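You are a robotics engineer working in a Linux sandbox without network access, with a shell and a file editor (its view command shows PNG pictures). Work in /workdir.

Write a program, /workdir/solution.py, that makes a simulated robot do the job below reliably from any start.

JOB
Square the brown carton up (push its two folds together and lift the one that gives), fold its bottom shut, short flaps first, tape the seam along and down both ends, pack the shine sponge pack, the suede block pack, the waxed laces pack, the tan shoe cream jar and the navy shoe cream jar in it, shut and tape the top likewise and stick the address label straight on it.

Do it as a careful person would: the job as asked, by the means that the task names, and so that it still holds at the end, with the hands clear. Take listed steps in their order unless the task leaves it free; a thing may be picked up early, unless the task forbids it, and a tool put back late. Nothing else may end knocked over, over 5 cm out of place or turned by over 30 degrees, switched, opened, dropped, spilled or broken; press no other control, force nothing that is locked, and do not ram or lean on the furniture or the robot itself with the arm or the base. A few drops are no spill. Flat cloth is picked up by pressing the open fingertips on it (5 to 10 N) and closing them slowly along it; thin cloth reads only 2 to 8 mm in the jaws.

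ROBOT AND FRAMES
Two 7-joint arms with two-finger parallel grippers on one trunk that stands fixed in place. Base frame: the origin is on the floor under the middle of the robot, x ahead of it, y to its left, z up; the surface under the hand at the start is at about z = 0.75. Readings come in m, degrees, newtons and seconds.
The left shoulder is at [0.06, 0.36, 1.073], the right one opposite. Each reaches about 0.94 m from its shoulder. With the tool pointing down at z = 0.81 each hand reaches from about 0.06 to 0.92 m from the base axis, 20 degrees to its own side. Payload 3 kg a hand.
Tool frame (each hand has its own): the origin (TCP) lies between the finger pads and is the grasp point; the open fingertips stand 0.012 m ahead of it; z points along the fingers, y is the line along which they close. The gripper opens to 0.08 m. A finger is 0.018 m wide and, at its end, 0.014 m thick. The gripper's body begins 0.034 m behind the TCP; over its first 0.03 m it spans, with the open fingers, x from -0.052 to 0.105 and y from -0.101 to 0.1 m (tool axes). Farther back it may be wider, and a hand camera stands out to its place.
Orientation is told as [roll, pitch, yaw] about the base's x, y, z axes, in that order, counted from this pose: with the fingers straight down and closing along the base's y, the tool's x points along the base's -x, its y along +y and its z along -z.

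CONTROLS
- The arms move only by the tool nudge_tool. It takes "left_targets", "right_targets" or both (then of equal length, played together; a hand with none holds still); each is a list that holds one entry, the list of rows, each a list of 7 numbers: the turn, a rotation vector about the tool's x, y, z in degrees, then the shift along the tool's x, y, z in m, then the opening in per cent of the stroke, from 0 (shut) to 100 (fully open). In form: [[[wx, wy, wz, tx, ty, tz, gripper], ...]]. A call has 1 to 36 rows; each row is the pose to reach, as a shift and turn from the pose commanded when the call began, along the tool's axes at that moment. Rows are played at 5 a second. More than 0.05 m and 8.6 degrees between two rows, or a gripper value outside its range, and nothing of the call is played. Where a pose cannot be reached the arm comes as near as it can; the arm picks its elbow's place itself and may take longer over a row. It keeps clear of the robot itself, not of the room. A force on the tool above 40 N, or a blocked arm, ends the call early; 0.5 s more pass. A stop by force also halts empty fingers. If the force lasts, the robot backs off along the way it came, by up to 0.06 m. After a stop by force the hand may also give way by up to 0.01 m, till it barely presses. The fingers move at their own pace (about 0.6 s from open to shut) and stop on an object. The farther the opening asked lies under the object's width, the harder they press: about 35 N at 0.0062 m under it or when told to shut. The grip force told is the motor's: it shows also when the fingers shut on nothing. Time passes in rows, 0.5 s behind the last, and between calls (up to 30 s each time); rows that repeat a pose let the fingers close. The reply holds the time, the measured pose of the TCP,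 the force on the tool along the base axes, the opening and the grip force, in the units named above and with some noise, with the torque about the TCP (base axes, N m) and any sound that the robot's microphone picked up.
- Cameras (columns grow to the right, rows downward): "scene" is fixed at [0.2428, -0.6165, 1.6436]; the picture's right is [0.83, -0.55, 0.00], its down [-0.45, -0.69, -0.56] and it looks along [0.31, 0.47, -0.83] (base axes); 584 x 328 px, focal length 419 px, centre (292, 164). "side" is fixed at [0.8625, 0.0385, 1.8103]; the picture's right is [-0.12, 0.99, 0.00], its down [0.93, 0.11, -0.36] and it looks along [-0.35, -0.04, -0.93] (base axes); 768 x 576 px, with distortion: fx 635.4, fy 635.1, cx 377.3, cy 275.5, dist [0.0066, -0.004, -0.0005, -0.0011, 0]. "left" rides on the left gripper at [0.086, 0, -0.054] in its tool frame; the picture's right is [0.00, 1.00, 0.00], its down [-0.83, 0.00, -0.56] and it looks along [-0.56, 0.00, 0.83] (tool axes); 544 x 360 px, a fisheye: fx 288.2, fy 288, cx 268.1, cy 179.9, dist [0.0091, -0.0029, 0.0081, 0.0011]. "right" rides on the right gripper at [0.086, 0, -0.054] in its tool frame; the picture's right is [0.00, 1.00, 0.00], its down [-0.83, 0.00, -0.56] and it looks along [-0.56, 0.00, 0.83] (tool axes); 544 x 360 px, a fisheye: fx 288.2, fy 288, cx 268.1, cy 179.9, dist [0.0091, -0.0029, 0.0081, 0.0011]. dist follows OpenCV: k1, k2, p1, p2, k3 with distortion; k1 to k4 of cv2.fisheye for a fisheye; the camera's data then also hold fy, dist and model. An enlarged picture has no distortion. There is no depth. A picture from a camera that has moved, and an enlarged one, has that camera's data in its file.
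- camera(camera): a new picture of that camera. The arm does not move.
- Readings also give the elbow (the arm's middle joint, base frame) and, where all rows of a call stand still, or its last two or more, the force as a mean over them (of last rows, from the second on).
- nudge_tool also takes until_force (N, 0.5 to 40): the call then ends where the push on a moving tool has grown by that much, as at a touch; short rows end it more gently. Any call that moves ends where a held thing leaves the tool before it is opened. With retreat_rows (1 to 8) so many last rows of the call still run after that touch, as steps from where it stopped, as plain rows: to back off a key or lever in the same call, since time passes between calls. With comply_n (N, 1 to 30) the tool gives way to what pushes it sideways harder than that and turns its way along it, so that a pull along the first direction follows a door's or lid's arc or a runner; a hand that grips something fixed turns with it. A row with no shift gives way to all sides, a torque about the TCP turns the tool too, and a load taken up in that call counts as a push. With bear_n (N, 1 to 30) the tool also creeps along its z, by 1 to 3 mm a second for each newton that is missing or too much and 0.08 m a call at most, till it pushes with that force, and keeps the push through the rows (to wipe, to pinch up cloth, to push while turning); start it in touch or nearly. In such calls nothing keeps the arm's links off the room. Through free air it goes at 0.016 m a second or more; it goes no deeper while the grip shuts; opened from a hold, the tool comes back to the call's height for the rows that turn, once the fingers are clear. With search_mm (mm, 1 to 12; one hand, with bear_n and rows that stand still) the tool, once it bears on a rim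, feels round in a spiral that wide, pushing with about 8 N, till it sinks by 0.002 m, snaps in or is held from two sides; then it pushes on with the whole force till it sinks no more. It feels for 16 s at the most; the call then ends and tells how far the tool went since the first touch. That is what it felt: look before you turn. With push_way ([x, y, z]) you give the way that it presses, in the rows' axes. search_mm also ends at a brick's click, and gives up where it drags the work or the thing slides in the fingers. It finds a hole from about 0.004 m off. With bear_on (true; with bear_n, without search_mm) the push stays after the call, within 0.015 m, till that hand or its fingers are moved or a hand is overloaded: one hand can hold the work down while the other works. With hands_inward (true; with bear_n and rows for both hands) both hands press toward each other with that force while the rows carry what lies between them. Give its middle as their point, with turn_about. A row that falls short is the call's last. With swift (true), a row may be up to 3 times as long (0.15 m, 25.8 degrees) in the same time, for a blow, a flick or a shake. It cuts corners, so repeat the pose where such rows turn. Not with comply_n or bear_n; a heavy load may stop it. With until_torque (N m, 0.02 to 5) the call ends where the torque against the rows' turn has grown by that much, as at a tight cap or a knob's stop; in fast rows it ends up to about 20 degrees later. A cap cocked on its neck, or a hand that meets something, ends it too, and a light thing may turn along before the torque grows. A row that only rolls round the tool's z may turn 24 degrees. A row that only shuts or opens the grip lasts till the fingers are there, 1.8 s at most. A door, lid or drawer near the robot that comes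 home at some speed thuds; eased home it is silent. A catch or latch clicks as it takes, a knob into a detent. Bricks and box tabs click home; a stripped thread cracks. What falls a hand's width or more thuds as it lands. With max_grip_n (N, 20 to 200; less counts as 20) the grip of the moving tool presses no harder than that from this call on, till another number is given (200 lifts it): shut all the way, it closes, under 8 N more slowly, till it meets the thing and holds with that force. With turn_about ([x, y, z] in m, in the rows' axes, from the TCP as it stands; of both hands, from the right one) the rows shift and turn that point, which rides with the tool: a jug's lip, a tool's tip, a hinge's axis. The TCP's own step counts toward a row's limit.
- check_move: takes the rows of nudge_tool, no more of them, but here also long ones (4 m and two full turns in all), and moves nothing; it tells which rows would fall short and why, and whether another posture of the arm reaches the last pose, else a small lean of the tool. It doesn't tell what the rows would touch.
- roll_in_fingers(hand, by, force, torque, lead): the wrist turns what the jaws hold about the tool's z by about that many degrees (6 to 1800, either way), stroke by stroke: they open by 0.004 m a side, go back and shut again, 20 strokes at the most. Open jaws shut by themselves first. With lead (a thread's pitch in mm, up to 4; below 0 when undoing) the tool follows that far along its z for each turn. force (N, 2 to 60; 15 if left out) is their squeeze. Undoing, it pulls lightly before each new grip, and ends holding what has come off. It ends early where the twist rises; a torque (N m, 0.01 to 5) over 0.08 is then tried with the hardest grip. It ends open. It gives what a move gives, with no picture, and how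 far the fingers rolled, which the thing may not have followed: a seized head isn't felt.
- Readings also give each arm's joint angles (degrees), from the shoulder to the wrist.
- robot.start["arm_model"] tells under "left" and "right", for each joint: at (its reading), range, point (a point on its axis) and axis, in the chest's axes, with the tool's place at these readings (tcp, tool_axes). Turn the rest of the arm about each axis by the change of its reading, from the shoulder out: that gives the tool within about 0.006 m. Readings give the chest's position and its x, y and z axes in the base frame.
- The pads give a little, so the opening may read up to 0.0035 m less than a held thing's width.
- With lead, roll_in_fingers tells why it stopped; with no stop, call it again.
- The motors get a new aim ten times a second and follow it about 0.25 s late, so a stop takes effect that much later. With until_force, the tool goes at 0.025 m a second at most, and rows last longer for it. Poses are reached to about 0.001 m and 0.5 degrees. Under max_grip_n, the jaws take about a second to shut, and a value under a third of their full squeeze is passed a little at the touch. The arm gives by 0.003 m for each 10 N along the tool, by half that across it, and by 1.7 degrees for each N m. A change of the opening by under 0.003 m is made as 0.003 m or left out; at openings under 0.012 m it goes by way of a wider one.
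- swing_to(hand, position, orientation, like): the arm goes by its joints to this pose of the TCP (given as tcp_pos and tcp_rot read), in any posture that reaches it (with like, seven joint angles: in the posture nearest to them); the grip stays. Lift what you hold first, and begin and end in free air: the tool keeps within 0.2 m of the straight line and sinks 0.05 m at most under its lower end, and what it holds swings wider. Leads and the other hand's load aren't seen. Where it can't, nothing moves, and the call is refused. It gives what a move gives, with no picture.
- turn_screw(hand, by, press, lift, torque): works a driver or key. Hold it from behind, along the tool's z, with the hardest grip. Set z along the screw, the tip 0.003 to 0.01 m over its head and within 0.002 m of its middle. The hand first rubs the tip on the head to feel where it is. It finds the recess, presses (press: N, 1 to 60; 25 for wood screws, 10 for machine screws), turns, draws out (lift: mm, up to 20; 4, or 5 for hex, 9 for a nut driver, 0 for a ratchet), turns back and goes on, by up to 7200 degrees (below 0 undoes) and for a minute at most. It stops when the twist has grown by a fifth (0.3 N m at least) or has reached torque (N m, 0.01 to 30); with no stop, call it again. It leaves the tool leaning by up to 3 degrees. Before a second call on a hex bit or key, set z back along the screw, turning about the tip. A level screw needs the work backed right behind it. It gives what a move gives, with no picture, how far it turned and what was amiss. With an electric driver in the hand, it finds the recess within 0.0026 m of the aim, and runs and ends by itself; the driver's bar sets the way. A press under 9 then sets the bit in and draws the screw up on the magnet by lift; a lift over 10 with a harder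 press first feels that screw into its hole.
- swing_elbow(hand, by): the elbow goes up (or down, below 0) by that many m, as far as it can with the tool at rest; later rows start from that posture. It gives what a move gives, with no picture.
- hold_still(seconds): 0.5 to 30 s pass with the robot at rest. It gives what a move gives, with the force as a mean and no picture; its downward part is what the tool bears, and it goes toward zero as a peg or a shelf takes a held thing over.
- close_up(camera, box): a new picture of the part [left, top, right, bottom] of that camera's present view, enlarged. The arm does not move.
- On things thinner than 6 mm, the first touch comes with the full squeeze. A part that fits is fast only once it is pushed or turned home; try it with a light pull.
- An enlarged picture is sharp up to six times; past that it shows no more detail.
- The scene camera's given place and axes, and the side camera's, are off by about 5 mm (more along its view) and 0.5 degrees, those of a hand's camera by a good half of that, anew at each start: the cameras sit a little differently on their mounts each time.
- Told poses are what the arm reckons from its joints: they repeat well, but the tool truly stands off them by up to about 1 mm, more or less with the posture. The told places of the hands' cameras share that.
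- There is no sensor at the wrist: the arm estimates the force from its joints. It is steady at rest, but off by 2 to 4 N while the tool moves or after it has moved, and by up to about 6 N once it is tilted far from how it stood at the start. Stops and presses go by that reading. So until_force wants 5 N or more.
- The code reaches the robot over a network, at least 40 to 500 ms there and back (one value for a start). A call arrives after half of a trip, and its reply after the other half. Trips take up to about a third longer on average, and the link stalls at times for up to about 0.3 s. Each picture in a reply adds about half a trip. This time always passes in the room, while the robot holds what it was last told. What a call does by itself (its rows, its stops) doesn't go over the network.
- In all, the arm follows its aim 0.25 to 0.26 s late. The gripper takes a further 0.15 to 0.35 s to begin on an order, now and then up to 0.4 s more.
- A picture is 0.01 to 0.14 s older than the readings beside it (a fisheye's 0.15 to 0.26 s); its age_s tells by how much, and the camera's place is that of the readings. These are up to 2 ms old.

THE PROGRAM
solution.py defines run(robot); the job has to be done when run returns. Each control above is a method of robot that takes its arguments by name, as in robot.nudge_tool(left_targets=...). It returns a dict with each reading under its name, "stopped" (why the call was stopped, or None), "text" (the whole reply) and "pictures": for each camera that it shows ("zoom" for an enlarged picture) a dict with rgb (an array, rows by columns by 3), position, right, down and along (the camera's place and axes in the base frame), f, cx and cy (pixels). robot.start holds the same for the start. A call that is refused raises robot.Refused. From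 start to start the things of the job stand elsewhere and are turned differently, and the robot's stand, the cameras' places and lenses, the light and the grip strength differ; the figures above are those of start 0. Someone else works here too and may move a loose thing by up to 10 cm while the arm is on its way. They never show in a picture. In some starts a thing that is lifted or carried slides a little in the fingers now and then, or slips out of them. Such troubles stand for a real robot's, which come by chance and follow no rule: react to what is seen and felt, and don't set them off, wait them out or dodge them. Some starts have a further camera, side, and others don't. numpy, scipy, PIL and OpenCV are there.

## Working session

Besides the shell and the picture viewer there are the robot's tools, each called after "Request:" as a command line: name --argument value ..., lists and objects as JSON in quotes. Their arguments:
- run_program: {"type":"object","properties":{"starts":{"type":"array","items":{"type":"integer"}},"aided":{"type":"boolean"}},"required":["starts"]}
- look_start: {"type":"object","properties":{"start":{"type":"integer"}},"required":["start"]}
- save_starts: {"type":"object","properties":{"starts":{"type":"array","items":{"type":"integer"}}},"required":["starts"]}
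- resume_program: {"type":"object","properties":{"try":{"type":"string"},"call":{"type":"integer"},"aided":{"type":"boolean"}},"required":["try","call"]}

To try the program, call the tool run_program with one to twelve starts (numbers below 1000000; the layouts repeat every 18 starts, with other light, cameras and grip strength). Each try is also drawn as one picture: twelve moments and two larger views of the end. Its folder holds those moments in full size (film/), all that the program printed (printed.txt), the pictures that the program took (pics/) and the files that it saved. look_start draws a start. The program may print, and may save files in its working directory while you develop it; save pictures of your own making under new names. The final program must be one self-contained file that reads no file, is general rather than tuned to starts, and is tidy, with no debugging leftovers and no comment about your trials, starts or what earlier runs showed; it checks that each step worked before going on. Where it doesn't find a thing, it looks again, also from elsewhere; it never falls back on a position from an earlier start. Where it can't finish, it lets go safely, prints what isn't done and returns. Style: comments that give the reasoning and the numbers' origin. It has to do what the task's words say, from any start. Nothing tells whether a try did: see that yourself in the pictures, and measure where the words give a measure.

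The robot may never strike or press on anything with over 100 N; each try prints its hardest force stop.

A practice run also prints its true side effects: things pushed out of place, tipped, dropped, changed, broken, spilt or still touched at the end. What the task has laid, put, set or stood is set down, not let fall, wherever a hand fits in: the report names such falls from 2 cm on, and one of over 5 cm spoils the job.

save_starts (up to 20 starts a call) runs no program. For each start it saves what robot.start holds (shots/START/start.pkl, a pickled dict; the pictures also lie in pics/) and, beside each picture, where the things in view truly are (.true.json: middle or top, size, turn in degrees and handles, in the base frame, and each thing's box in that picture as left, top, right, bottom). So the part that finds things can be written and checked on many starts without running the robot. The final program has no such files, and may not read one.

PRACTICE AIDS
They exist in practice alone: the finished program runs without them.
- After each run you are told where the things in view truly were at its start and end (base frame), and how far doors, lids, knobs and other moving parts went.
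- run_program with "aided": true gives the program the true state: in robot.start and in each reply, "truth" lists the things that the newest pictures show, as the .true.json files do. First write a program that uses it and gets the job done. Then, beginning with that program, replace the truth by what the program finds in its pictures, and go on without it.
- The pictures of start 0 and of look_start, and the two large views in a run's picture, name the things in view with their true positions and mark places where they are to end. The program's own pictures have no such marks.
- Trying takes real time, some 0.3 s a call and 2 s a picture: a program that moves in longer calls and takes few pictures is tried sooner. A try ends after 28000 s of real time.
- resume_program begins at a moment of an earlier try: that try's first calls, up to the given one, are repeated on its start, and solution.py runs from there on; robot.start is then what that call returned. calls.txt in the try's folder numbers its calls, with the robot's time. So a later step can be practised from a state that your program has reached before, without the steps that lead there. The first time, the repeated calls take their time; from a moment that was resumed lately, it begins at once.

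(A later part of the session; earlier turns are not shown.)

View /workdir/tmp/a.png

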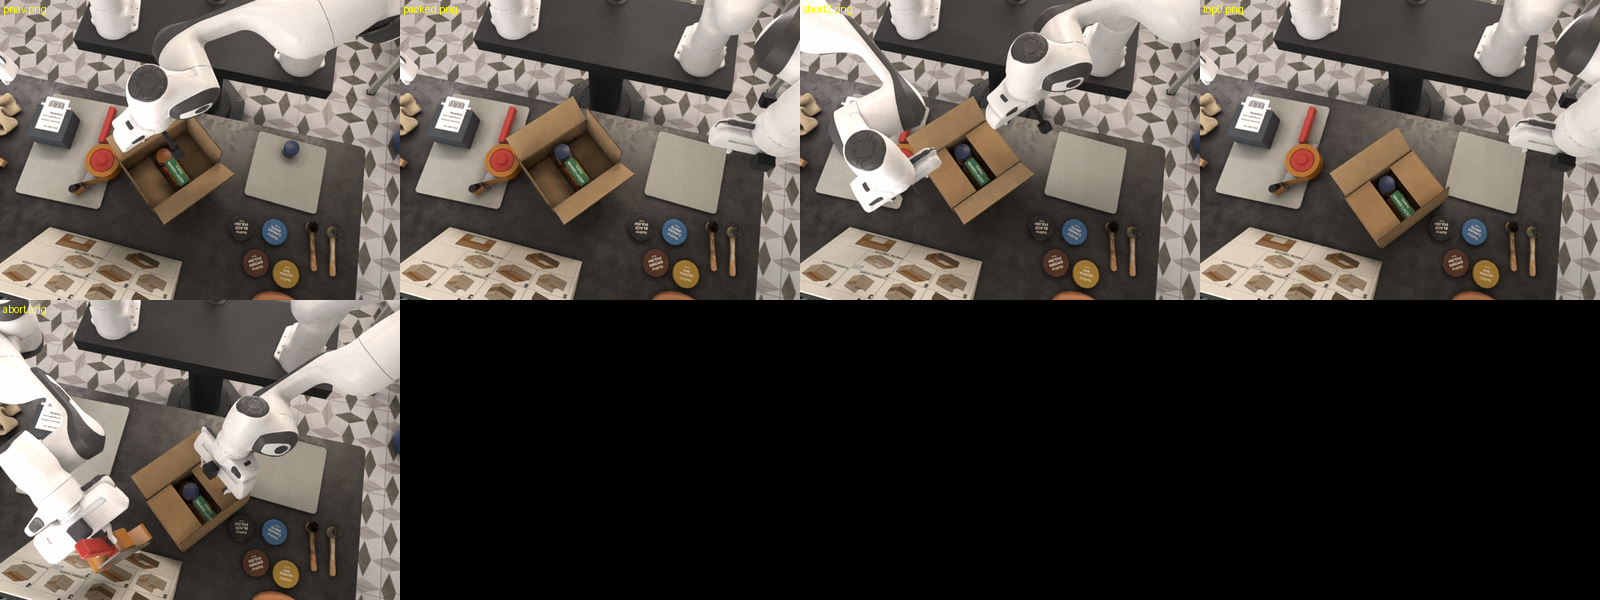

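```bash
cd /workdir; ls; ls src dev; wc -l src/*; cat src/a_core.py
```

```text
__pycache__
dev
log.txt
pics
runs
shots
solution.py
src
start0
tmp
dev:
ak.py
b.sh
base.py
cam.py
dry.py
e1.py
e10.py
e11.py
e12.py
e13.py
e14.py
e15.py
e16.py
e17.py
e18.py
e19.py
e2.py
e20.py
e21.py
e22.py
e23.py
e24.py
e25.py
e26.py
e27.py
e28.py
e3.py
e4.py
e5.py
e6.py
e7.py
e8.py
e9.py
gun.py
job.py
kin.py
last.sh
logs.sh
mont.py
sweep.py

src:
a_core.py
b_see.py
c_job.py
dbg.py
m1.py
m2.py
t_truth.py
  257 src/a_core.py
    0 src/b_see.py
  359 src/c_job.py
   44 src/dbg.py
   92 src/m1.py
   30 src/m2.py
   29 src/t_truth.py
  811 total
import math

import cv2
import numpy as np
from scipy import ndimage, optimize
from scipy.spatial.transform import Rotation


# ---------------------------------------------------------------------------------------------
# Small geometry helpers (metres and degrees, base frame)
# ---------------------------------------------------------------------------------------------

def V(*values):
    return np.array(values, float)


X, Y, Z = np.eye(3)
DOWN = np.diag([-1.0, 1.0, -1.0])       # tool axes at roll = pitch = yaw = 0


def sind(a):
    return math.sin(math.radians(a))


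def cosd(a):
    return math.cos(math.radians(a))


def norm(v):
    return float(np.linalg.norm(v))


def unit(v):
    return np.asarray(v, float) / np.linalg.norm(v)


def ramp(v, lo, hi):
    """0 below lo, 1 above hi, linear between."""
    return min(1.0, max(0.0, (v - lo) / (hi - lo)))


def wrap(a, period=360.0):
    return (a + period / 2) % period - period / 2


def heading(yaw):
    return V(cosd(yaw), sind(yaw), 0)


def at(p, z):
    """The point above or below p at height z."""
    return V(p[0], p[1], z)


def rot(axis, deg):
    return Rotation.from_rotvec(unit(axis) * math.radians(deg)).as_matrix()


def angle_between(A, B):
    return math.degrees(Rotation.from_matrix(A.T @ B).magnitude())


def hand(fingers, camera):
    """Tool axes with the fingers along `fingers` and the camera's side (tool x) toward `camera`."""
    z = unit(fingers)
    x = unit(camera - z * (camera @ z))
    return np.column_stack([x, np.cross(z, x), z])


def leaning(toward, deg):
    """Direction of the fingers when the wrist leans by deg from upright toward `toward`."""
    return -toward * sind(deg) - Z * cosd(deg)


# ---------------------------------------------------------------------------------------------
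# The arms
# ---------------------------------------------------------------------------------------------

HANDS = ('left', 'right')
SIDE = {'left': 1, 'right': -1}
SHOULDER = {h: V(0.06, 0.36 * SIDE[h], 1.073) for h in HANDS}
# Link vectors as they follow from robot.start['arm_model']; the left arm reads joints 1, 3, 5, 7 mirrored.
UPPER_ARM, FOREARM, WRIST_TO_TCP = V(0.0825, 0, 0.316), V(-0.0825, 0, 0.384), V(-0.088, 0, 0.2071)
JOINT_SIGN = {'left': V(-1, 1, -1, 1, -1, 1, -1), 'right': np.ones(7)}
JOINT_RANGE = V((-164, 164), (-99, 99), (-164, 164), (6, 174), (-164, 164), (-33, 179), (-209, 119))
TIP = 0.012             # fingertips ahead of the TCP
FINGER_HALF = 0.009     # half a finger's width (tool x)
FINGER_THICK = 0.014    # a finger's thickness at its end (tool y)


def Ry(a):
    return V((math.cos(a), 0, math.sin(a)), (0, 1, 0), (-math.sin(a), 0, math.cos(a)))


def Rz(a):
    return V((math.cos(a), -math.sin(a), 0), (math.sin(a), math.cos(a), 0), (0, 0, 1))


def postures(h, p, R, swivel):
    """The joint angles that reach a pose with the elbow at this swivel (0 is elbow up, 90 is out
    to its side). For each angle of joint 7 the wrist and the elbow follow in closed form; the
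    angles sought are those at which the axes of joints 5 and 6 come out square to each other."""
    a, b = norm(UPPER_ARM), norm(FOREARM)
    bend = [math.atan2(v[0], v[2]) for v in (UPPER_ARM, FOREARM)]

    def links(q7):
        R6 = R @ Rz(-q7)
        reach = p - R6 @ WRIST_TO_TCP - SHOULDER[h]
        far = norm(reach)
        if not 0.15 < far < a + b - 0.002:
            return None
        along = reach / far
        up = unit(Z - along * along[2])
        out = up * cosd(swivel) - SIDE[h] * np.cross(along, up) * sind(swivel)
        rise = math.acos((a * a + far * far - b * b) / (2 * a * far))
        upper, axis = along * math.cos(rise) + out * math.sin(rise), np.cross(out, along)
        R3 = np.column_stack([np.cross(axis, upper), axis, upper]) @ Ry(-bend[0])
        q4 = math.acos((far * far - a * a - b * b) / (2 * a * b)) + bend[0] - bend[1]
        return R3, q4, (R3 @ Ry(q4)).T @ R6

    grid = np.radians(np.arange(-210.0, 211.0, 4.0))
    skew = [found and found[2][2, 1] for found in map(links, grid)]
    for i in range(len(grid) - 1):
        if skew[i] is None or skew[i + 1] is None or skew[i] * skew[i + 1] > 0:
            continue
        q7 = grid[i] + (grid[i + 1] - grid[i]) * skew[i] / (skew[i] - skew[i + 1])
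        R3, q4, W = links(q7)
        for s in (1, -1):
            q = [math.atan2(s * R3[1, 2], s * R3[0, 2]), s * math.acos(np.clip(R3[2, 2], -1, 1)),
                 math.atan2(s * R3[2, 1], -s * R3[2, 0]), q4, math.atan2(-W[0, 1], W[1, 1]),
                 math.atan2(-W[2, 0], W[2, 2]), q7]
            q = np.degrees(q) * JOINT_SIGN[h]
            if np.all(q > JOINT_RANGE[:, 0] + 4) and np.all(q < JOINT_RANGE[:, 1] - 4) and abs(q[0]) < 140:
                yield q


class Failed(Exception):
    """A step did not work; the text says what is left undone."""


class Blocked(Failed):
    """A move was stopped or fell short."""


class Rig:
    """Keeps the pose last commanded for each hand and turns base-frame poses into rows."""

    def __init__(self, robot):
        self.robot = robot
        self.last = robot.start
        self.p, self.R, self.g = {}, {}, {}
        for h in HANDS:
            self.sync(h)
            self.g[h] = min(100.0, self.width(h) / 0.0008)

    def pos(self, h):
        return V(*self.last[h + '_tcp_pos'])

    def axes(self, h):
        return Rotation.from_euler('xyz', self.last[h + '_tcp_rot'], degrees=True).as_matrix() @ DOWN

    def force(self, h):
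        return V(*self.last[h + '_ft_force'])

    def torque(self, h):
        return V(*self.last[h + '_torque'])

    def width(self, h):
        return self.last[h + '_grip_width']

    def sync(self, h):
        self.p[h], self.R[h] = self.pos(h), self.axes(h)

    def wait(self, seconds):
        self.last = self.robot.hold_still(seconds=seconds)

    def play(self, paths, **options):
        """One nudge_tool call. Returns why it stopped, which only a guarded move may."""
        rows = {h + '_targets': [[[float(v) for v in np.r_[
            np.degrees(Rotation.from_matrix(self.R[h].T @ R).as_rotvec()), self.R[h].T @ (p - self.p[h]), g]]
            for p, R, g in path]] for h, path in paths.items()}
        self.last = self.robot.nudge_tool(**rows, **options)
        self.moved = tuple(paths)  #D
        stopped = self.last['stopped']
        short = False
        for h, path in paths.items():
            self.p[h], self.R[h], self.g[h] = path[-1]
            # A loaded arm gives way (0.003 m per 10 N, 1.7 degrees per N m); more than that is a miss.
            miss = norm(self.pos(h) - self.p[h]) - 0.0004 * norm(self.force(h))
            turn_miss = angle_between(self.axes(h), self.R[h]) - 2 * norm(self.torque(h))
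            if stopped or 'bear_n' in options:
                self.sync(h)
            elif miss > 0.005 or turn_miss > 3:
                log(f'MISS {h} {miss:.4f} {turn_miss:.1f}', [l[:200] for l in self.last['text'].split('\n') if 'short' in l])  #D
                self.sync(h)
                short = short or miss > 0.015 or turn_miss > 6
        if short or (stopped and 'until_force' not in options):
            show(self, 'BLOCKED')  #D
            raise Blocked(f'a move did not get through ({stopped or "it fell short"})')
        return stopped

    def go(self, left=None, right=None, step=0.04, turn=7.0, hold=0, **options):
        """Move one hand or both in step through waypoints (position, axes, opening); None keeps a
        part. step and turn are the most that one row (0.2 s) may do; hold repeats the last row."""
        ways = {h: w if isinstance(w, list) else [w] for h, w in zip(HANDS, (left, right)) if w is not None}
        now = {h: (self.p[h], self.R[h], self.g[h]) for h in ways}
        paths = {h: [] for h in ways}
        for i in range(max(len(w) for w in ways.values())):
            goal, spin, count = {}, {}, 1
            for h, way in ways.items():
                given = tuple(way[min(i, len(way) - 1)]) + (None, None)
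                goal[h] = tuple(old if new is None else new for old, new in zip(now[h], given))
                spin[h] = Rotation.from_matrix(now[h][1].T @ goal[h][1]).as_rotvec()
                count = max(count, math.ceil(norm(goal[h][0] - now[h][0]) / step - 1e-6),
                            math.ceil(math.degrees(norm(spin[h])) / turn - 1e-6))
            for h in ways:
                for k in np.arange(1, count + 1) / count:
                    paths[h].append((now[h][0] + (goal[h][0] - now[h][0]) * k,
                                     now[h][1] @ Rotation.from_rotvec(spin[h] * k).as_matrix(), goal[h][2]))
            now = goal
        for path in paths.values():
            path += path[-1:] * hold
        for first in range(0, len(path), 36):
            stopped = self.play({h: rows[first:first + 36] for h, rows in paths.items()}, **options)
            if stopped:
                return stopped
        return None

    def swing(self, h, p, R, swivel):
        """Go by the joints, in free air, into the posture with this swivel and the wrist bent the
        usual way: the moves that follow then stay clear of the joints' ends and of a straight wrist."""
        found = [(abs(off) + 2 * max(0, 15 - q[5]) + max(0, 10 - q[1]), q)
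                 for off in (0, -8, 8, -16, 16, -30, 30, -45) for q in postures(h, p, R, swivel + off)]
        if not found:
            raise Blocked('a pose is out of reach')
        like = min(found, key=lambda f: f[0])[1]
        rpy = Rotation.from_matrix(R @ DOWN.T).as_euler('xyz', degrees=True)
        self.last = self.robot.swing_to(hand=h, position=p.tolist(), orientation=rpy.tolist(), like=like.tolist())
        self.moved = (h,)  #D
        self.p[h], self.R[h] = p, R
        if self.last['stopped'] or norm(self.pos(h) - p) > 0.01:
            self.sync(h)
            show(self, 'SWING')  #D
            raise Blocked('a swing did not get through')

    def elbow(self, h, joint2):
        """With the tool at rest, raise or lower the elbow till joint 2 reads about this (90 is level)."""
        by = UPPER_ARM[2] * (cosd(joint2) - cosd(abs(self.last[h + '_joint angles'][1])))
        if abs(by) > 0.012:
            self.last = self.robot.swing_elbow(hand=h, by=by)
            self.moved = (h,)  #D

    def picture(self, camera):
        reply = self.robot.camera(camera=camera)
        self.truth = reply.get('truth')  #D
        return reply['pictures'][camera]
```

```bash
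cd /workdir; cat src/c_job.py
```

```text
TABLE = 0.75
FLAT_LEN = 0.41
PARK = {h: V(0.55, 0.42 * SIDE[h], 1.13) for h in HANDS}


def park(b, h, R=DOWN, swivel=55):
    b.swing(h, PARK[h], R, swivel)


def slide_flat(b, c, yaw, to):
    """c: middle of the flat"""
    def poses(c, yaw, z):
        f, e = heading(yaw), heading(yaw + 90)
        return {h: (at(c + f * 0.08 + e * along, z), hand(leaning(-f, lean), SIDE[h] * e), 0) for h, along in zip(HANDS, (0.13, -0.085))}
    lean = 15 * ramp(c[0], 0.62, 0.72)
    z = TABLE + 0.014 + TIP + FINGER_THICK * sind(lean)
    for h, (p, R, g) in poses(c, yaw, TABLE + 0.2).items(): b.swing(h, p, R, 50)
    b.go(**poses(c, yaw, z + 0.05), hold=2)
    b.go(**poses(c, yaw, z + 0.001), step=0.015); show(b, 'near')
    b.go(left=(None,), right=(None,), hold=8, bear_n=8); show(b, 'bear')
    b.go(**{h: (at(p, b.p[h][2]), R) for h, (p, R, g) in poses(to, 0, z).items()}, step=0.008, turn=2, bear_n=8); show(b, 'slid')
    b.go(**{h: (b.p[h] + Z * 0.12,) for h in HANDS})


def open_tube(b, x, y_left, x_end, top=106):
    UP, RR = hand(-Z, Y), hand(-Z, -Y)
    def poses(th, xx, squeeze, depth, shift):
        tipL = V(xx, y_left - shift, TABLE + 0.002 + 0.009 * ramp(th, 50, 62))
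        RL = rot(X, -8 * ramp(th, 48, 58) - 12 * ramp(th, 62, 74)) @ UP
        n = Y * sind(th) + Z * cosd(th)
        corner = V(xx, tipL[1], TABLE + 0.004)
        if th > 40:
            gap = max((corner + n * 0.004 - q) @ n for q in (tipL, tipL + RL @ V(-0.043, 0, -0.052)))
            corner = corner - Y * gap / sind(th)
        else: corner = corner - Y * 0.004 * th / 40
        fold = corner - Y * (0.24 + 0.17 * cosd(th) + 0.004 * sind(th)) + Z * (0.17 * sind(th) - 0.004 * cosd(th))
        tipR = fold + Y * (squeeze - depth * math.tan(math.radians(max(0, th - 90)))) - Z * depth
        tipR[2] = max(tipR[2], TABLE + 0.0095 + (0.002 * (th - 2) if th < 6 else 0))
        return (tipL - RL @ V(-FINGER_HALF, 0, TIP), RL), (tipR - RR @ V(-FINGER_HALF, 0, TIP), RR)
    def follow(S): b.go(left=[s[0] for s in S], right=[s[1] for s in S])
    pl = V(x, y_left + 0.009 + 0.006, TABLE + 0.014); pr = V(x, y_left - 0.41 - 0.009 - 0.006, TABLE + 0.0215)
    b.swing('left', pl + Z * 0.2, UP, 55); b.swing('right', pr + Z * 0.2, RR, 55)
    b.go(left=(pl + Z * 0.05, UP, 60), right=(pr + Z * 0.05, RR, 60), hold=1)
    b.go(left=(pl,), right=(pr,), step=0.015); show(b, 'down')
    b.go(right=(pr + Y * 0.012,), step=0.004); show(b, 'near')
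    y_left += 0.006
    L, R = poses(2, x, 0.0127, 0.002, 0)
    b.go(left=L, right=R, step=0.002, hold=1); show(b, 'squeeze')
    follow([poses(t, x, 0.0127 * (1 - ramp(t, 10, 55)), 0.002, 0) for t in np.r_[2.7:6:0.7, 6:30:1.6, 30:54:2]]); show(b, 'first')
    b.wait(2); truth(b, keys=('left wall',))
    follow([poses(t, x, 0, 0.002, 0) for t in np.arange(50, 13, -4)]); show(b, 'let go')
    b.go(right=[(pr + Z * 0.025,), (pr + Z * 0.002,)], step=0.01); show(b, 'lower')
    truth(b, keys=('left wall',))
    follow([poses(t, x + (x_end - x) * ramp(t, 60, 95), 0.01 * ramp(t, 7, 12) * (1 - ramp(t, 12, 55)), 0.014 + 0.008 * ramp(t, 70, 90),
                  min(0.11, 0.17 * (1 - cosd(t))) * ramp(t, 30, 45)) for t in np.r_[8:16:1, 16:40:2, 40:top + 0.1:1.5]]); show(b, 'top')
    b.wait(6); truth(b, keys=('left wall',))
    follow([poses(t, x_end, 0, 0.022, 0.11) for t in np.arange(top, 44, -3)]); show(b, 'back')
    b.go(left=[(b.p['left'] + Z * 0.02,), (b.p['left'] + Y * 0.02 + Z * 0.25,)], right=[(b.p['right'] - Y * 0.01 + Z * 0.03,), (b.p['right'] - Y * 0.02 + Z * 0.15,)])


HALF_U, HALF_W = 0.122, 0.087       # wall mid-planes
CARD = 0.004
FLAP = 0.086
TOP_UP, TOP_DOWN = 0.853, 0.9385
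PSI = 45


def box_axes(yaw):
    return heading(yaw), heading(yaw + 90)


def follow(b, steps, **options):
    return b.go(**{h: [s[h] for s in steps] for h in steps[0]}, **options)


def stand_up(b, edge, to):
    """edge: middle of the upper long flap's free edge"""
    h = K['sh']
    R = hand(heading(K['sy']), SIDE[h] * Y * K.get('sc', 1))
    UP = rot(Y, 90) @ R
    P = edge + X * 0.026; ahead = R[:, 2]
    b.swing(h, at(P + X * 0.08, 1.08), UP, K['su']); show(b, 'su swung')
    b.go(**{h: [(P + V(-0.04, 0, 0.1), R, 70), (P - X * 0.052,)]}); show(b, 'su front')
    b.go(**{h: (P,)}, step=0.02); show(b, 'su in')
    b.go(**{h: (P, R, 0)}, hold=3); show(b, 'su shut')
    b.go(**{h: (P + Z * 0.1,)}, step=0.015, hold=2); show(b, 'su lift')
    b.go(**{h: [(at(to, TABLE + 0.31), rot(Y, 100) @ R)]}, turn=4, hold=3); show(b, 'su turned')
    b.go(**{h: [(at(to, TABLE + 0.246), UP)]}, step=0.008, hold=3); show(b, 'su down')
    b.go(**{h: [(None, None, 40)] * 4 + [(b.p[h] + Z * 0.12,)]}, step=0.02); show(b, 'su off')


def flap_grips(c, yaw, th, z, g=None):
    w, u = box_axes(yaw)
    d = w * sind(th) - u * cosd(th)
    return {h: (at(c, z) + SIDE[h] * u * HALF_U, hand(-Z, -d), g) for h in HANDS}


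def square_up(b, c, yaw0, th0, mid, c1, yaw1, z, th1=138):
    over = flap_grips(c, yaw0, th0, z + 0.12)
    for h in HANDS: b.swing(h, *over[h][:2], 45); show(b, 'sq over')
    b.go(**flap_grips(c, yaw0, th0, z + 0.06, 50), hold=1)
    b.go(**flap_grips(c, yaw0, th0, z), step=0.02)
    b.go(**flap_grips(c, yaw0, th0, z, 0), hold=3); show(b, 'sq pinch')
    if th1 > 90:
        follow(b, [flap_grips(c + (mid - c) * ramp(k, 0, 0.4), yaw0 * (1 - k), th0 + (th1 - th0) * k, z + 0.002) for k in np.linspace(0, 1, 22)[1:]]); show(b, 'sq bent')
        b.wait(5); truth(b, name='bent')
        follow(b, [flap_grips(mid, 0, t, z + 0.002) for t in np.linspace(th1, 90, 11)[1:]]); show(b, 'sq back')
        c, yaw0 = mid, 0
    follow(b, [flap_grips(c + (c1 - c) * k, yaw0 + (yaw1 - yaw0) * k, 90, z + 0.002) for k in np.linspace(0, 1, 15)] + [flap_grips(c1, yaw1, 90, z)]); show(b, 'sq yawed')
    follow(b, [flap_grips(c1, yaw1, 90, z, 50)] * 3 + [flap_grips(c1, yaw1, 90, z + 0.1)], step=0.02); show(b, 'sq off')


def fold_short(b, c, yaw, top):
    w, u = box_axes(yaw); pivot = top - 0.0065
    R = {'left': hand(-Z, w * K['fsc']), 'right': hand(leaning(-w, 16 * ramp(c[0], 0.6, 0.66)), -w)}
    def poses(inset, dz): return {h: (at(c + SIDE[h] * u * (HALF_U - inset + 0.054), pivot + dz) - R[h][:, 2] * TIP, R[h], 100) for h in HANDS}
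    def along(way, **kw): follow(b, [poses(*p) for p in way], **kw)
    for h in HANDS: b.swing(h, *poses(-0.02, 0.14)[h][:2], 45); show(b, 'fs over')
    along([(-0.02, 0.11)], hold=2)
    along([(-0.02, 0.036)], step=0.02); show(b, 'fs beside')
    along([(-0.004, 0.036), (0.012, 0.035), (0.026, 0.028), (0.036, 0.016), (0.038, 0.0)], step=0.004); show(b, 'fs level')
    along([(0.038, -0.024), (0.036, -0.028), (0.032, -0.031)], step=0.003); show(b, 'fs under')
    b.wait(5); truth(b, name='under')
    along([(0.038, -0.02), (0.038, 0.04)], step=0.008)
    along([(0.0, 0.13)]); show(b, 'fs off')


def long_flap_pose(h, c, yaw, top, phi, r, lean, inside=False):
    """Fingertips on the long flap of that hand, r from its crease, with the flap turned in by phi."""
    w, u = box_axes(yaw); s = SIDE[h]
    R = hand(leaning(s * w, lean), s * w)
    along = -s * w * sind(phi) + Z * cosd(phi)
    n = (s * w * cosd(phi) + Z * sind(phi)) * (-1 if inside else 1)
    tip = at(c + s * w * HALF_W, top - CARD / 2) + along * r + n * CARD / 2
    if not inside and phi < -lean:      # the flap's free edge meets the side of the fingers
        return tip + (along + R[:, 2]) * (FLAP - r) - R @ V(-FINGER_HALF, 0, TIP), R, 100
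    corner = min((R @ V(k * FINGER_HALF, 0, TIP) for k in (-1, 1)), key=lambda v: v @ n)
    lead = R @ V(FINGER_HALF if inside else -FINGER_HALF, 0, TIP)
    return tip - lead + n * ((lead - corner) @ n), R, 100


def fold_long(b, c, yaw, top, start=-15, upto=90):
    w, u = box_axes(yaw)
    def poses(phi, r, lift=0.0):
        out = {}
        for h in HANDS:
            p, R, g = long_flap_pose(h, c, yaw, top, phi, r, K['lean'][h])
            out[h] = (p + Z * lift + SIDE[h] * u * K['stagger'], R, g)
        return out
    for h in HANDS: b.swing(h, *poses(start, 0.06, 0.13)[h][:2], 45); show(b, 'fl over')
    b.go(**poses(start, 0.06), step=0.02); show(b, 'fl beside')
    follow(b, [poses(p, 0.06 - 0.014 * ramp(p, 30, 80)) for p in np.arange(start, upto + 1, 3.75)]); show(b, 'fl shut')
    b.wait(4); truth(b, name='long')
    b.go(**{h: (b.p[h] + SIDE[h] * w * 0.03 + Z * 0.1,) for h in HANDS}, step=0.01); show(b, 'fl off')


def splay(b, c, yaw, top):
    def poses(phi, lift=0.0):
        out = {h: long_flap_pose(h, c, yaw, top, phi, 0.058, 0, True) for h in HANDS}
        return {h: (p + Z * lift, R, g) for h, (p, R, g) in out.items()}
    w, u = box_axes(yaw)
    for h in HANDS: b.swing(h, poses(0, 0.13)[h][0] + SIDE[h] * w * 0.06, poses(0)[h][1], 45); show(b, 'sp over')
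    follow(b, [poses(10, 0.06), poses(10)], step=0.02); show(b, 'sp in')
    follow(b, [poses(p) for p in np.arange(5, -86, -5)]); show(b, 'sp out')
    b.wait(3)
    follow(b, [poses(-60), poses(-35), poses(-10, 0.12)], step=0.02); show(b, 'sp off')


ROLLER = 0.014
GRIP_AT = V(-0.191, 0.031, 0.0)         # TCP from the roller's middle, along the gun, across it, and up


def gun_hand():
    return hand(X * sind(K['t']) - Z * cosd(K['t']), X)


def gun_pose(roller, travel, lean):
    ahead = leaning(travel, lean); up = np.cross(Z, travel)
    G = np.column_stack([ahead, np.cross(up, ahead), up])
    return roller + G @ GRIP_AT, G @ gun_hand()


def gun_grip(handle, yaw):
    f, e = box_axes(yaw)
    return at(handle + f * 0.042, 0.789 + K['gz']), np.column_stack([f, e, Z]) @ gun_hand()


def shift_gun(b, handle, yaw, by):
    P, R = gun_grip(handle, yaw); f, e = box_axes(yaw)
    R = hand(-Z, -f); P = at(P, 0.809)
    b.swing('right', P + Z * 0.2, R, 50); show(b, 'gs over')
    b.go(right=(P + Z * 0.08, R, 55))
    b.go(right=(P,), step=0.02)
    b.go(right=(P, R, 0), hold=3); show(b, 'gs shut')
    b.go(right=(P + e * by,), step=0.007)
    b.go(right=[(None, None, 45)] * 3 + [(P + e * by + Z * 0.2,)]); show(b, 'gs off')


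def take_gun(b, handle, yaw):
    P, R = gun_grip(handle, yaw)
    b.swing('right', P + Z * 0.2, R, K['gsw']); show(b, 'g over')
    b.go(right=(P + Z * 0.07, R, 45))
    b.go(right=(P,), step=0.015)
    b.go(right=(P, R, 0), hold=4); show(b, 'g shut')
    b.go(right=(P + Z * 0.04,), step=0.01); show(b, 'g lift')


def gun_route(handle, gyaw, c, yaw, top):
    """from above the gun's place to beside the carton's right end"""
    P, R = gun_grip(handle, gyaw); w, u = box_axes(yaw)
    p1, R1 = gun_pose(at(c - u * (HALF_U + 0.06), top + 0.03), u, K['l0'])
    return [(P + Z * 0.04, R), (at(P, 1.08), R), (p1, R1)]


def tape(b, c, yaw, top):
    w, u = box_axes(yaw); end = HALF_U + CARD / 2; ROUND = 0.003
    def G(along, dz, lean): return gun_pose(at(c + u * along, top + dz), u, lean)
    def on(along, dz, a, lean, press=K['press']):
        """Roller pressed on the carton where the surface faces a degrees from up toward the travel."""
        n, d = u * sind(a) + Z * cosd(a), u * cosd(a) - Z * sind(a)
        F = press * (n - 0.25 * d); p, R = gun_pose(at(c + u * along, top + dz) + n * (ROLLER + ROUND), u, lean)
        soft = unit(np.cross(w, at(c + u * along, top + dz) + n * ROLLER - p))
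        return p - 0.0003 * F - 0.0013 * soft * (soft @ F), R
    e = end - ROUND; l0, l1 = K['l0'], K['l1']
    R = hand(leaning(u, 25), u)
    tip = at(c + u * 0.07, top)
    b.swing('left', tip + Z * 0.18 + u * 0.03, R, 45); show(b, 'h over')
    b.go(left=(tip + Z * 0.09, R, 100))
    b.go(left=(tip + Z * 0.022,), step=0.008); show(b, 'h near')
    b.go(left=(tip + Z * 0.008,), step=0.002, hold=2); show(b, 'h press')
    b.elbow('right', K['e0'])
    b.go(right=G(-end - ROLLER - 0.015, -0.06, l0), step=0.02); show(b, 't near')
    b.go(right=on(-e, -0.06, -90, l0), step=0.004, hold=2); show(b, 't wall')
    b.go(right=on(-e, -ROUND, -90, l0), step=0.004); show(b, 't up')
    b.go(right=[on(-e, -ROUND, a, l0 + (a + 90) / 6) for a in range(-80, 1, 10)]); show(b, 't corner')
    b.elbow('right', K['e1'])
    b.go(right=on(-0.03, -ROUND, 0, l0 + 15), step=0.005); show(b, 't half')
    b.elbow('right', K['e2'])
    b.go(left=(tip + Z * 0.06 + u * 0.01,), step=0.015)
    R2 = hand(leaning(w, K['l2']), w); tip = at(c + w * 0.074 + u * K['hu'], top)
    b.go(left=[(tip + Z * 0.08 + u * 0.06 + w * 0.03, R2), (tip + Z * 0.03,)]); show(b, 'h2 near')
    b.go(left=(tip + Z * 0.008,), step=0.004, hold=2); show(b, 'h2 press')
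    b.go(right=[on(a, -ROUND, 0, l0 + 15 + (40 - l0 - 15) * ramp(a, -0.03, end)) for a in np.linspace(-0.025, e, 30)]); show(b, 't top')
    b.go(right=[G(end + 0.013, 0.013, 44), G(end + 0.021, 0.002, 50), G(end + 0.021, -0.014, l1)], step=0.005, turn=3); show(b, 't corner2')
    b.go(right=G(end + ROLLER - 0.011, -0.013, l1), step=0.003, hold=1); show(b, 't wall2')
    b.go(right=G(end + ROLLER - 0.011, -0.056, l1), step=0.004, hold=1); show(b, 't down')
    b.go(right=[G(end + ROLLER + 0.02, -0.056, l1), G(end + ROLLER + 0.02, 0.04, 40)], step=0.02); show(b, 't off')
    b.go(left=[(tip + Z * 0.04 + w * 0.02,), (tip + Z * 0.07 + Y * 0.12,)]); show(b, 'h2 off')
    park(b, 'left')
    b.go(right=G(-0.03, 0.06, 5)); show(b, 't back')
    b.elbow('right', K['e1'])


def look(b, h, target, toward, down, far, swivel=50):
    """Aim the hand's camera at target from far away, looking along the heading toward, down degrees off the vertical."""
    view = toward * sind(down) - Z * cosd(down)
    R = hand(toward * sind(down - 34) - Z * cosd(down - 34), -toward)
    b.swing(h, target - view * far - R @ V(0.086, 0, -0.054), R, swivel)
    return b.picture(h)


def put_gun(b, route):
    b.go(right=route[::-1]); show(b, 'gp near')
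    b.go(right=(route[0][0] - Z * 0.039,), step=0.008, hold=1); show(b, 'gp down')
    b.go(right=[(None, None, 45)] * 3 + [(route[0][0] + Z * 0.16,)]); show(b, 'gp off')


def turn_shut_box(b, c, yaw, c1, top):
    def poses(c, yaw, gap, dz):
        w, u = box_axes(yaw)
        return {h: (at(c + SIDE[h] * u * (HALF_U + CARD / 2 + FINGER_HALF + gap), top + dz), hand(-Z, SIDE[h] * u), 100) for h in HANDS}
    for h in HANDS: b.swing(h, *poses(c, yaw, 0.015, 0.13)[h][:2], 50); show(b, 'y over')
    follow(b, [poses(c, yaw, 0.015, 0.05), poses(c, yaw, 0.015, -0.022)], step=0.02)
    b.go(**poses(c, yaw, -0.002, -0.022), step=0.004, hold=1); show(b, 'y clamp')
    follow(b, [poses(c + (c1 - c) * k, yaw * (1 - k), -0.002, -0.018) for k in np.linspace(0, 1, 20)] + [poses(c1, 0, -0.002, -0.022)]); show(b, 'y turned')
    follow(b, [poses(c1, 0, 0.02, -0.022), poses(c1, 0, 0.03, 0.12)], step=0.015); show(b, 'y off')


def flip(b, c, yaw):
    w, u = box_axes(yaw); DEPTH = 0.09
    def poses(roll, tilt, z, gap):
        """tilt: of the fingers toward the camera's side"""
        out = {}
        for h in HANDS:
            camera = rot(u, roll * K['way']) @ -Z; inward = -SIDE[h] * u
            R = hand(inward * cosd(tilt) + camera * sind(tilt), camera)
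            touch = at(c, z) - inward * (HALF_U + CARD / 2 + gap + FINGER_HALF * abs(sind(tilt)))
            out[h] = (touch - R[:, 2] * TIP, R, 100)
        return out
    z0, z1, high = TOP_DOWN - DEPTH, TABLE + DEPTH, K['high']
    for h in HANDS: b.swing(h, *poses(0, 47, z0 + 0.16, 0.03)[h][:2], K['fsw']); show(b, 'f over')
    follow(b, [poses(0, 47, z0 + 0.03, 0.02), poses(0, 47, z0, 0.012)], step=0.02); show(b, 'f beside')
    b.go(**poses(0, 47, z0, -0.003), step=0.004, hold=1); show(b, 'f clamp')
    b.go(**poses(0, 47, z0 + 0.04, -0.003), step=0.01); show(b, 'f lift')
    follow(b, [poses(0, 47 * (1 - k) + 10 * k, z0 + 0.04 + (high - z0 - 0.04) * k, -0.003) for k in np.linspace(0, 1, 8)[1:]]); show(b, 'f level')
    for lo in (0, 90):
        follow(b, [poses(r, 10 * cosd(r), high, -0.003) for r in np.arange(lo + 6, lo + 91, 6)]); show(b, f'f roll {lo + 90}')
    follow(b, [poses(180, -10 - 16 * k, high + (z1 + 0.02 - high) * k, -0.003) for k in np.linspace(0, 1, 8)[1:]]); show(b, 'f low')
    b.go(**poses(180, -26, z1, -0.003), step=0.004, hold=1); show(b, 'f down')
    follow(b, [poses(180, -26, z1 + 0.002, 0.012), poses(180, -26, z1 + 0.06, 0.03), poses(180, -60, z1 + 0.2, 0.08)], step=0.02); show(b, 'f off')


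def pack(b, c, yaw, item, camera_yaw, width, height, w_in, w_at, bottom, jar):
    w, u = box_axes(yaw); toward = heading(camera_yaw); tilt = 7 if jar else 0
    R = hand(leaning(toward, tilt), toward)
    ahead = 0.003 if jar else 0.005     # the fingers take it this far off its middle, toward the camera
    P = at(item + toward * ahead, 0.759 + height + TIP - (0.010 if jar else 0.016))
    opening = min(100, (width + 0.024) / 0.0008)
    b.swing('left', at(P, 1.02), R, K['psw']); show(b, 'p over')
    b.go(left=(P + Z * 0.06, R, opening))
    b.go(left=(P,), step=0.015)
    b.go(left=(P, R, 0), hold=5, max_grip_n=20); show(b, 'p shut')
    side = w if jar else -w
    R2 = hand(leaning(side, tilt), side); Q = at(c + w * w_at + side * ahead, P[2] - 0.759 + bottom); Q0 = Q + w * (w_in - w_at)
    b.go(left=(P + Z * 0.05,), step=0.015)
    b.go(left=[(at(P, 1.02),), (at(Q0, 1.02), R2)]); show(b, 'p above')
    b.go(left=(Q0 + Z * 0.05,), step=0.02)
    b.go(left=[(Q0 + Z * 0.011,), (Q + Z * 0.003,), (Q,)], step=0.005, hold=1); show(b, 'p down')
    b.go(left=[(None, None, (width + 0.012) / 0.0008)] * 4 + [(Q + Z * 0.05,)], step=0.015)
    b.go(left=(at(Q, 1.02),)); show(b, 'p off')


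GOODS = (('shine sponge pack', 0, .048, .036, .022, .032, .754), ('suede block pack', 180, .04, .026, .028, .032, .79), ('waxed laces pack', 180, .03, .022, .026, .032, .816),
         ('tan shoe cream jar', 90, .049, .04, -.054, -.047, .771), ('navy shoe cream jar', 90, .049, .04, -.052, -.048, .7945))


def label_hand(ahead, pitch):
    """Pads on a plane that slopes down along `ahead` by pitch; the fingers are skewed within that plane."""
    along, left = ahead * cosd(pitch) - Z * sind(pitch), np.cross(Z, ahead)
    return hand(along * cosd(K['skew']) + left * sind(K['skew']), left * K['lside'])


def take_label(b, L, yaw):
    f, e = box_axes(yaw)
    R = label_hand(f, K['lp'])
    P = L - f * (0.057 - 0.015) + Z * 0.003 - R[:, 2] * TIP
    b.swing('right', P + f * 0.05 + Z * 0.19, label_hand(f, K['lo']), K['lsw']); show(b, 'l over')
    b.go(right=[(P - f * 0.04 + Z * 0.05, R, 35), (P - f * 0.03,)]); show(b, 'l front')
    b.go(right=(P,), step=0.01); show(b, 'l in')
    b.go(right=(P, R, 0), hold=4); show(b, 'l shut')
    b.go(right=(P + Z * 0.06,), step=0.005)
    b.go(right=(P + Z * 0.15 + f * 0.03, label_hand(f, K['lmid'])), step=0.02); show(b, 'l up')


def lay_label(b, c, yaw, top):
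    w, u = box_axes(yaw); d = u * K['ld']
    mid = at(c + w * K['lw'], top); far = mid + d * 0.06
    def pose(back, h, pitch):
        R = label_hand(d, pitch)
        return (far - d * back + Z * h - R[:, 2] * TIP, R)
    p, R = pose(0.065, 0.18, 35)
    b.go(right=[((p + b.p['right']) / 2, label_hand(unit(d + X), K['lmid'])), (p, R), pose(0.065, 0.09, 35)], step=0.025, turn=5); show(b, 'l above')
    b.go(right=[pose(0.068, 0.068, 35), pose(0.078, 0.05, 42), pose(0.086, 0.032, 52), pose(0.09, 0.016, 62)], step=0.004); show(b, 'l down')
    b.go(right=(None, None, 20), hold=4)
    b.go(right=[(b.p['right'] - d * 0.025 + Z * 0.004,)], step=0.004)
    b.go(right=(b.p['right'] + Z * 0.06,), step=0.01); show(b, 'l off')


K = dict(press=8, lo=50, skew=-50, lp=33, ld=-1, lmid=45, e0=88, e1=86, e2=86, sh='right', sy=0, fsc=1, psi=50, su=50, lean={'left': 0, 'right': 30}, stagger=0.035, t=27, gz=0.002, gsw=76, l0=-10, l1=54, l2=25, hu=0.0, way=1, high=0.96, fsw=40, psw=50, lside=1, lsw=30, lw=-0.044)
```

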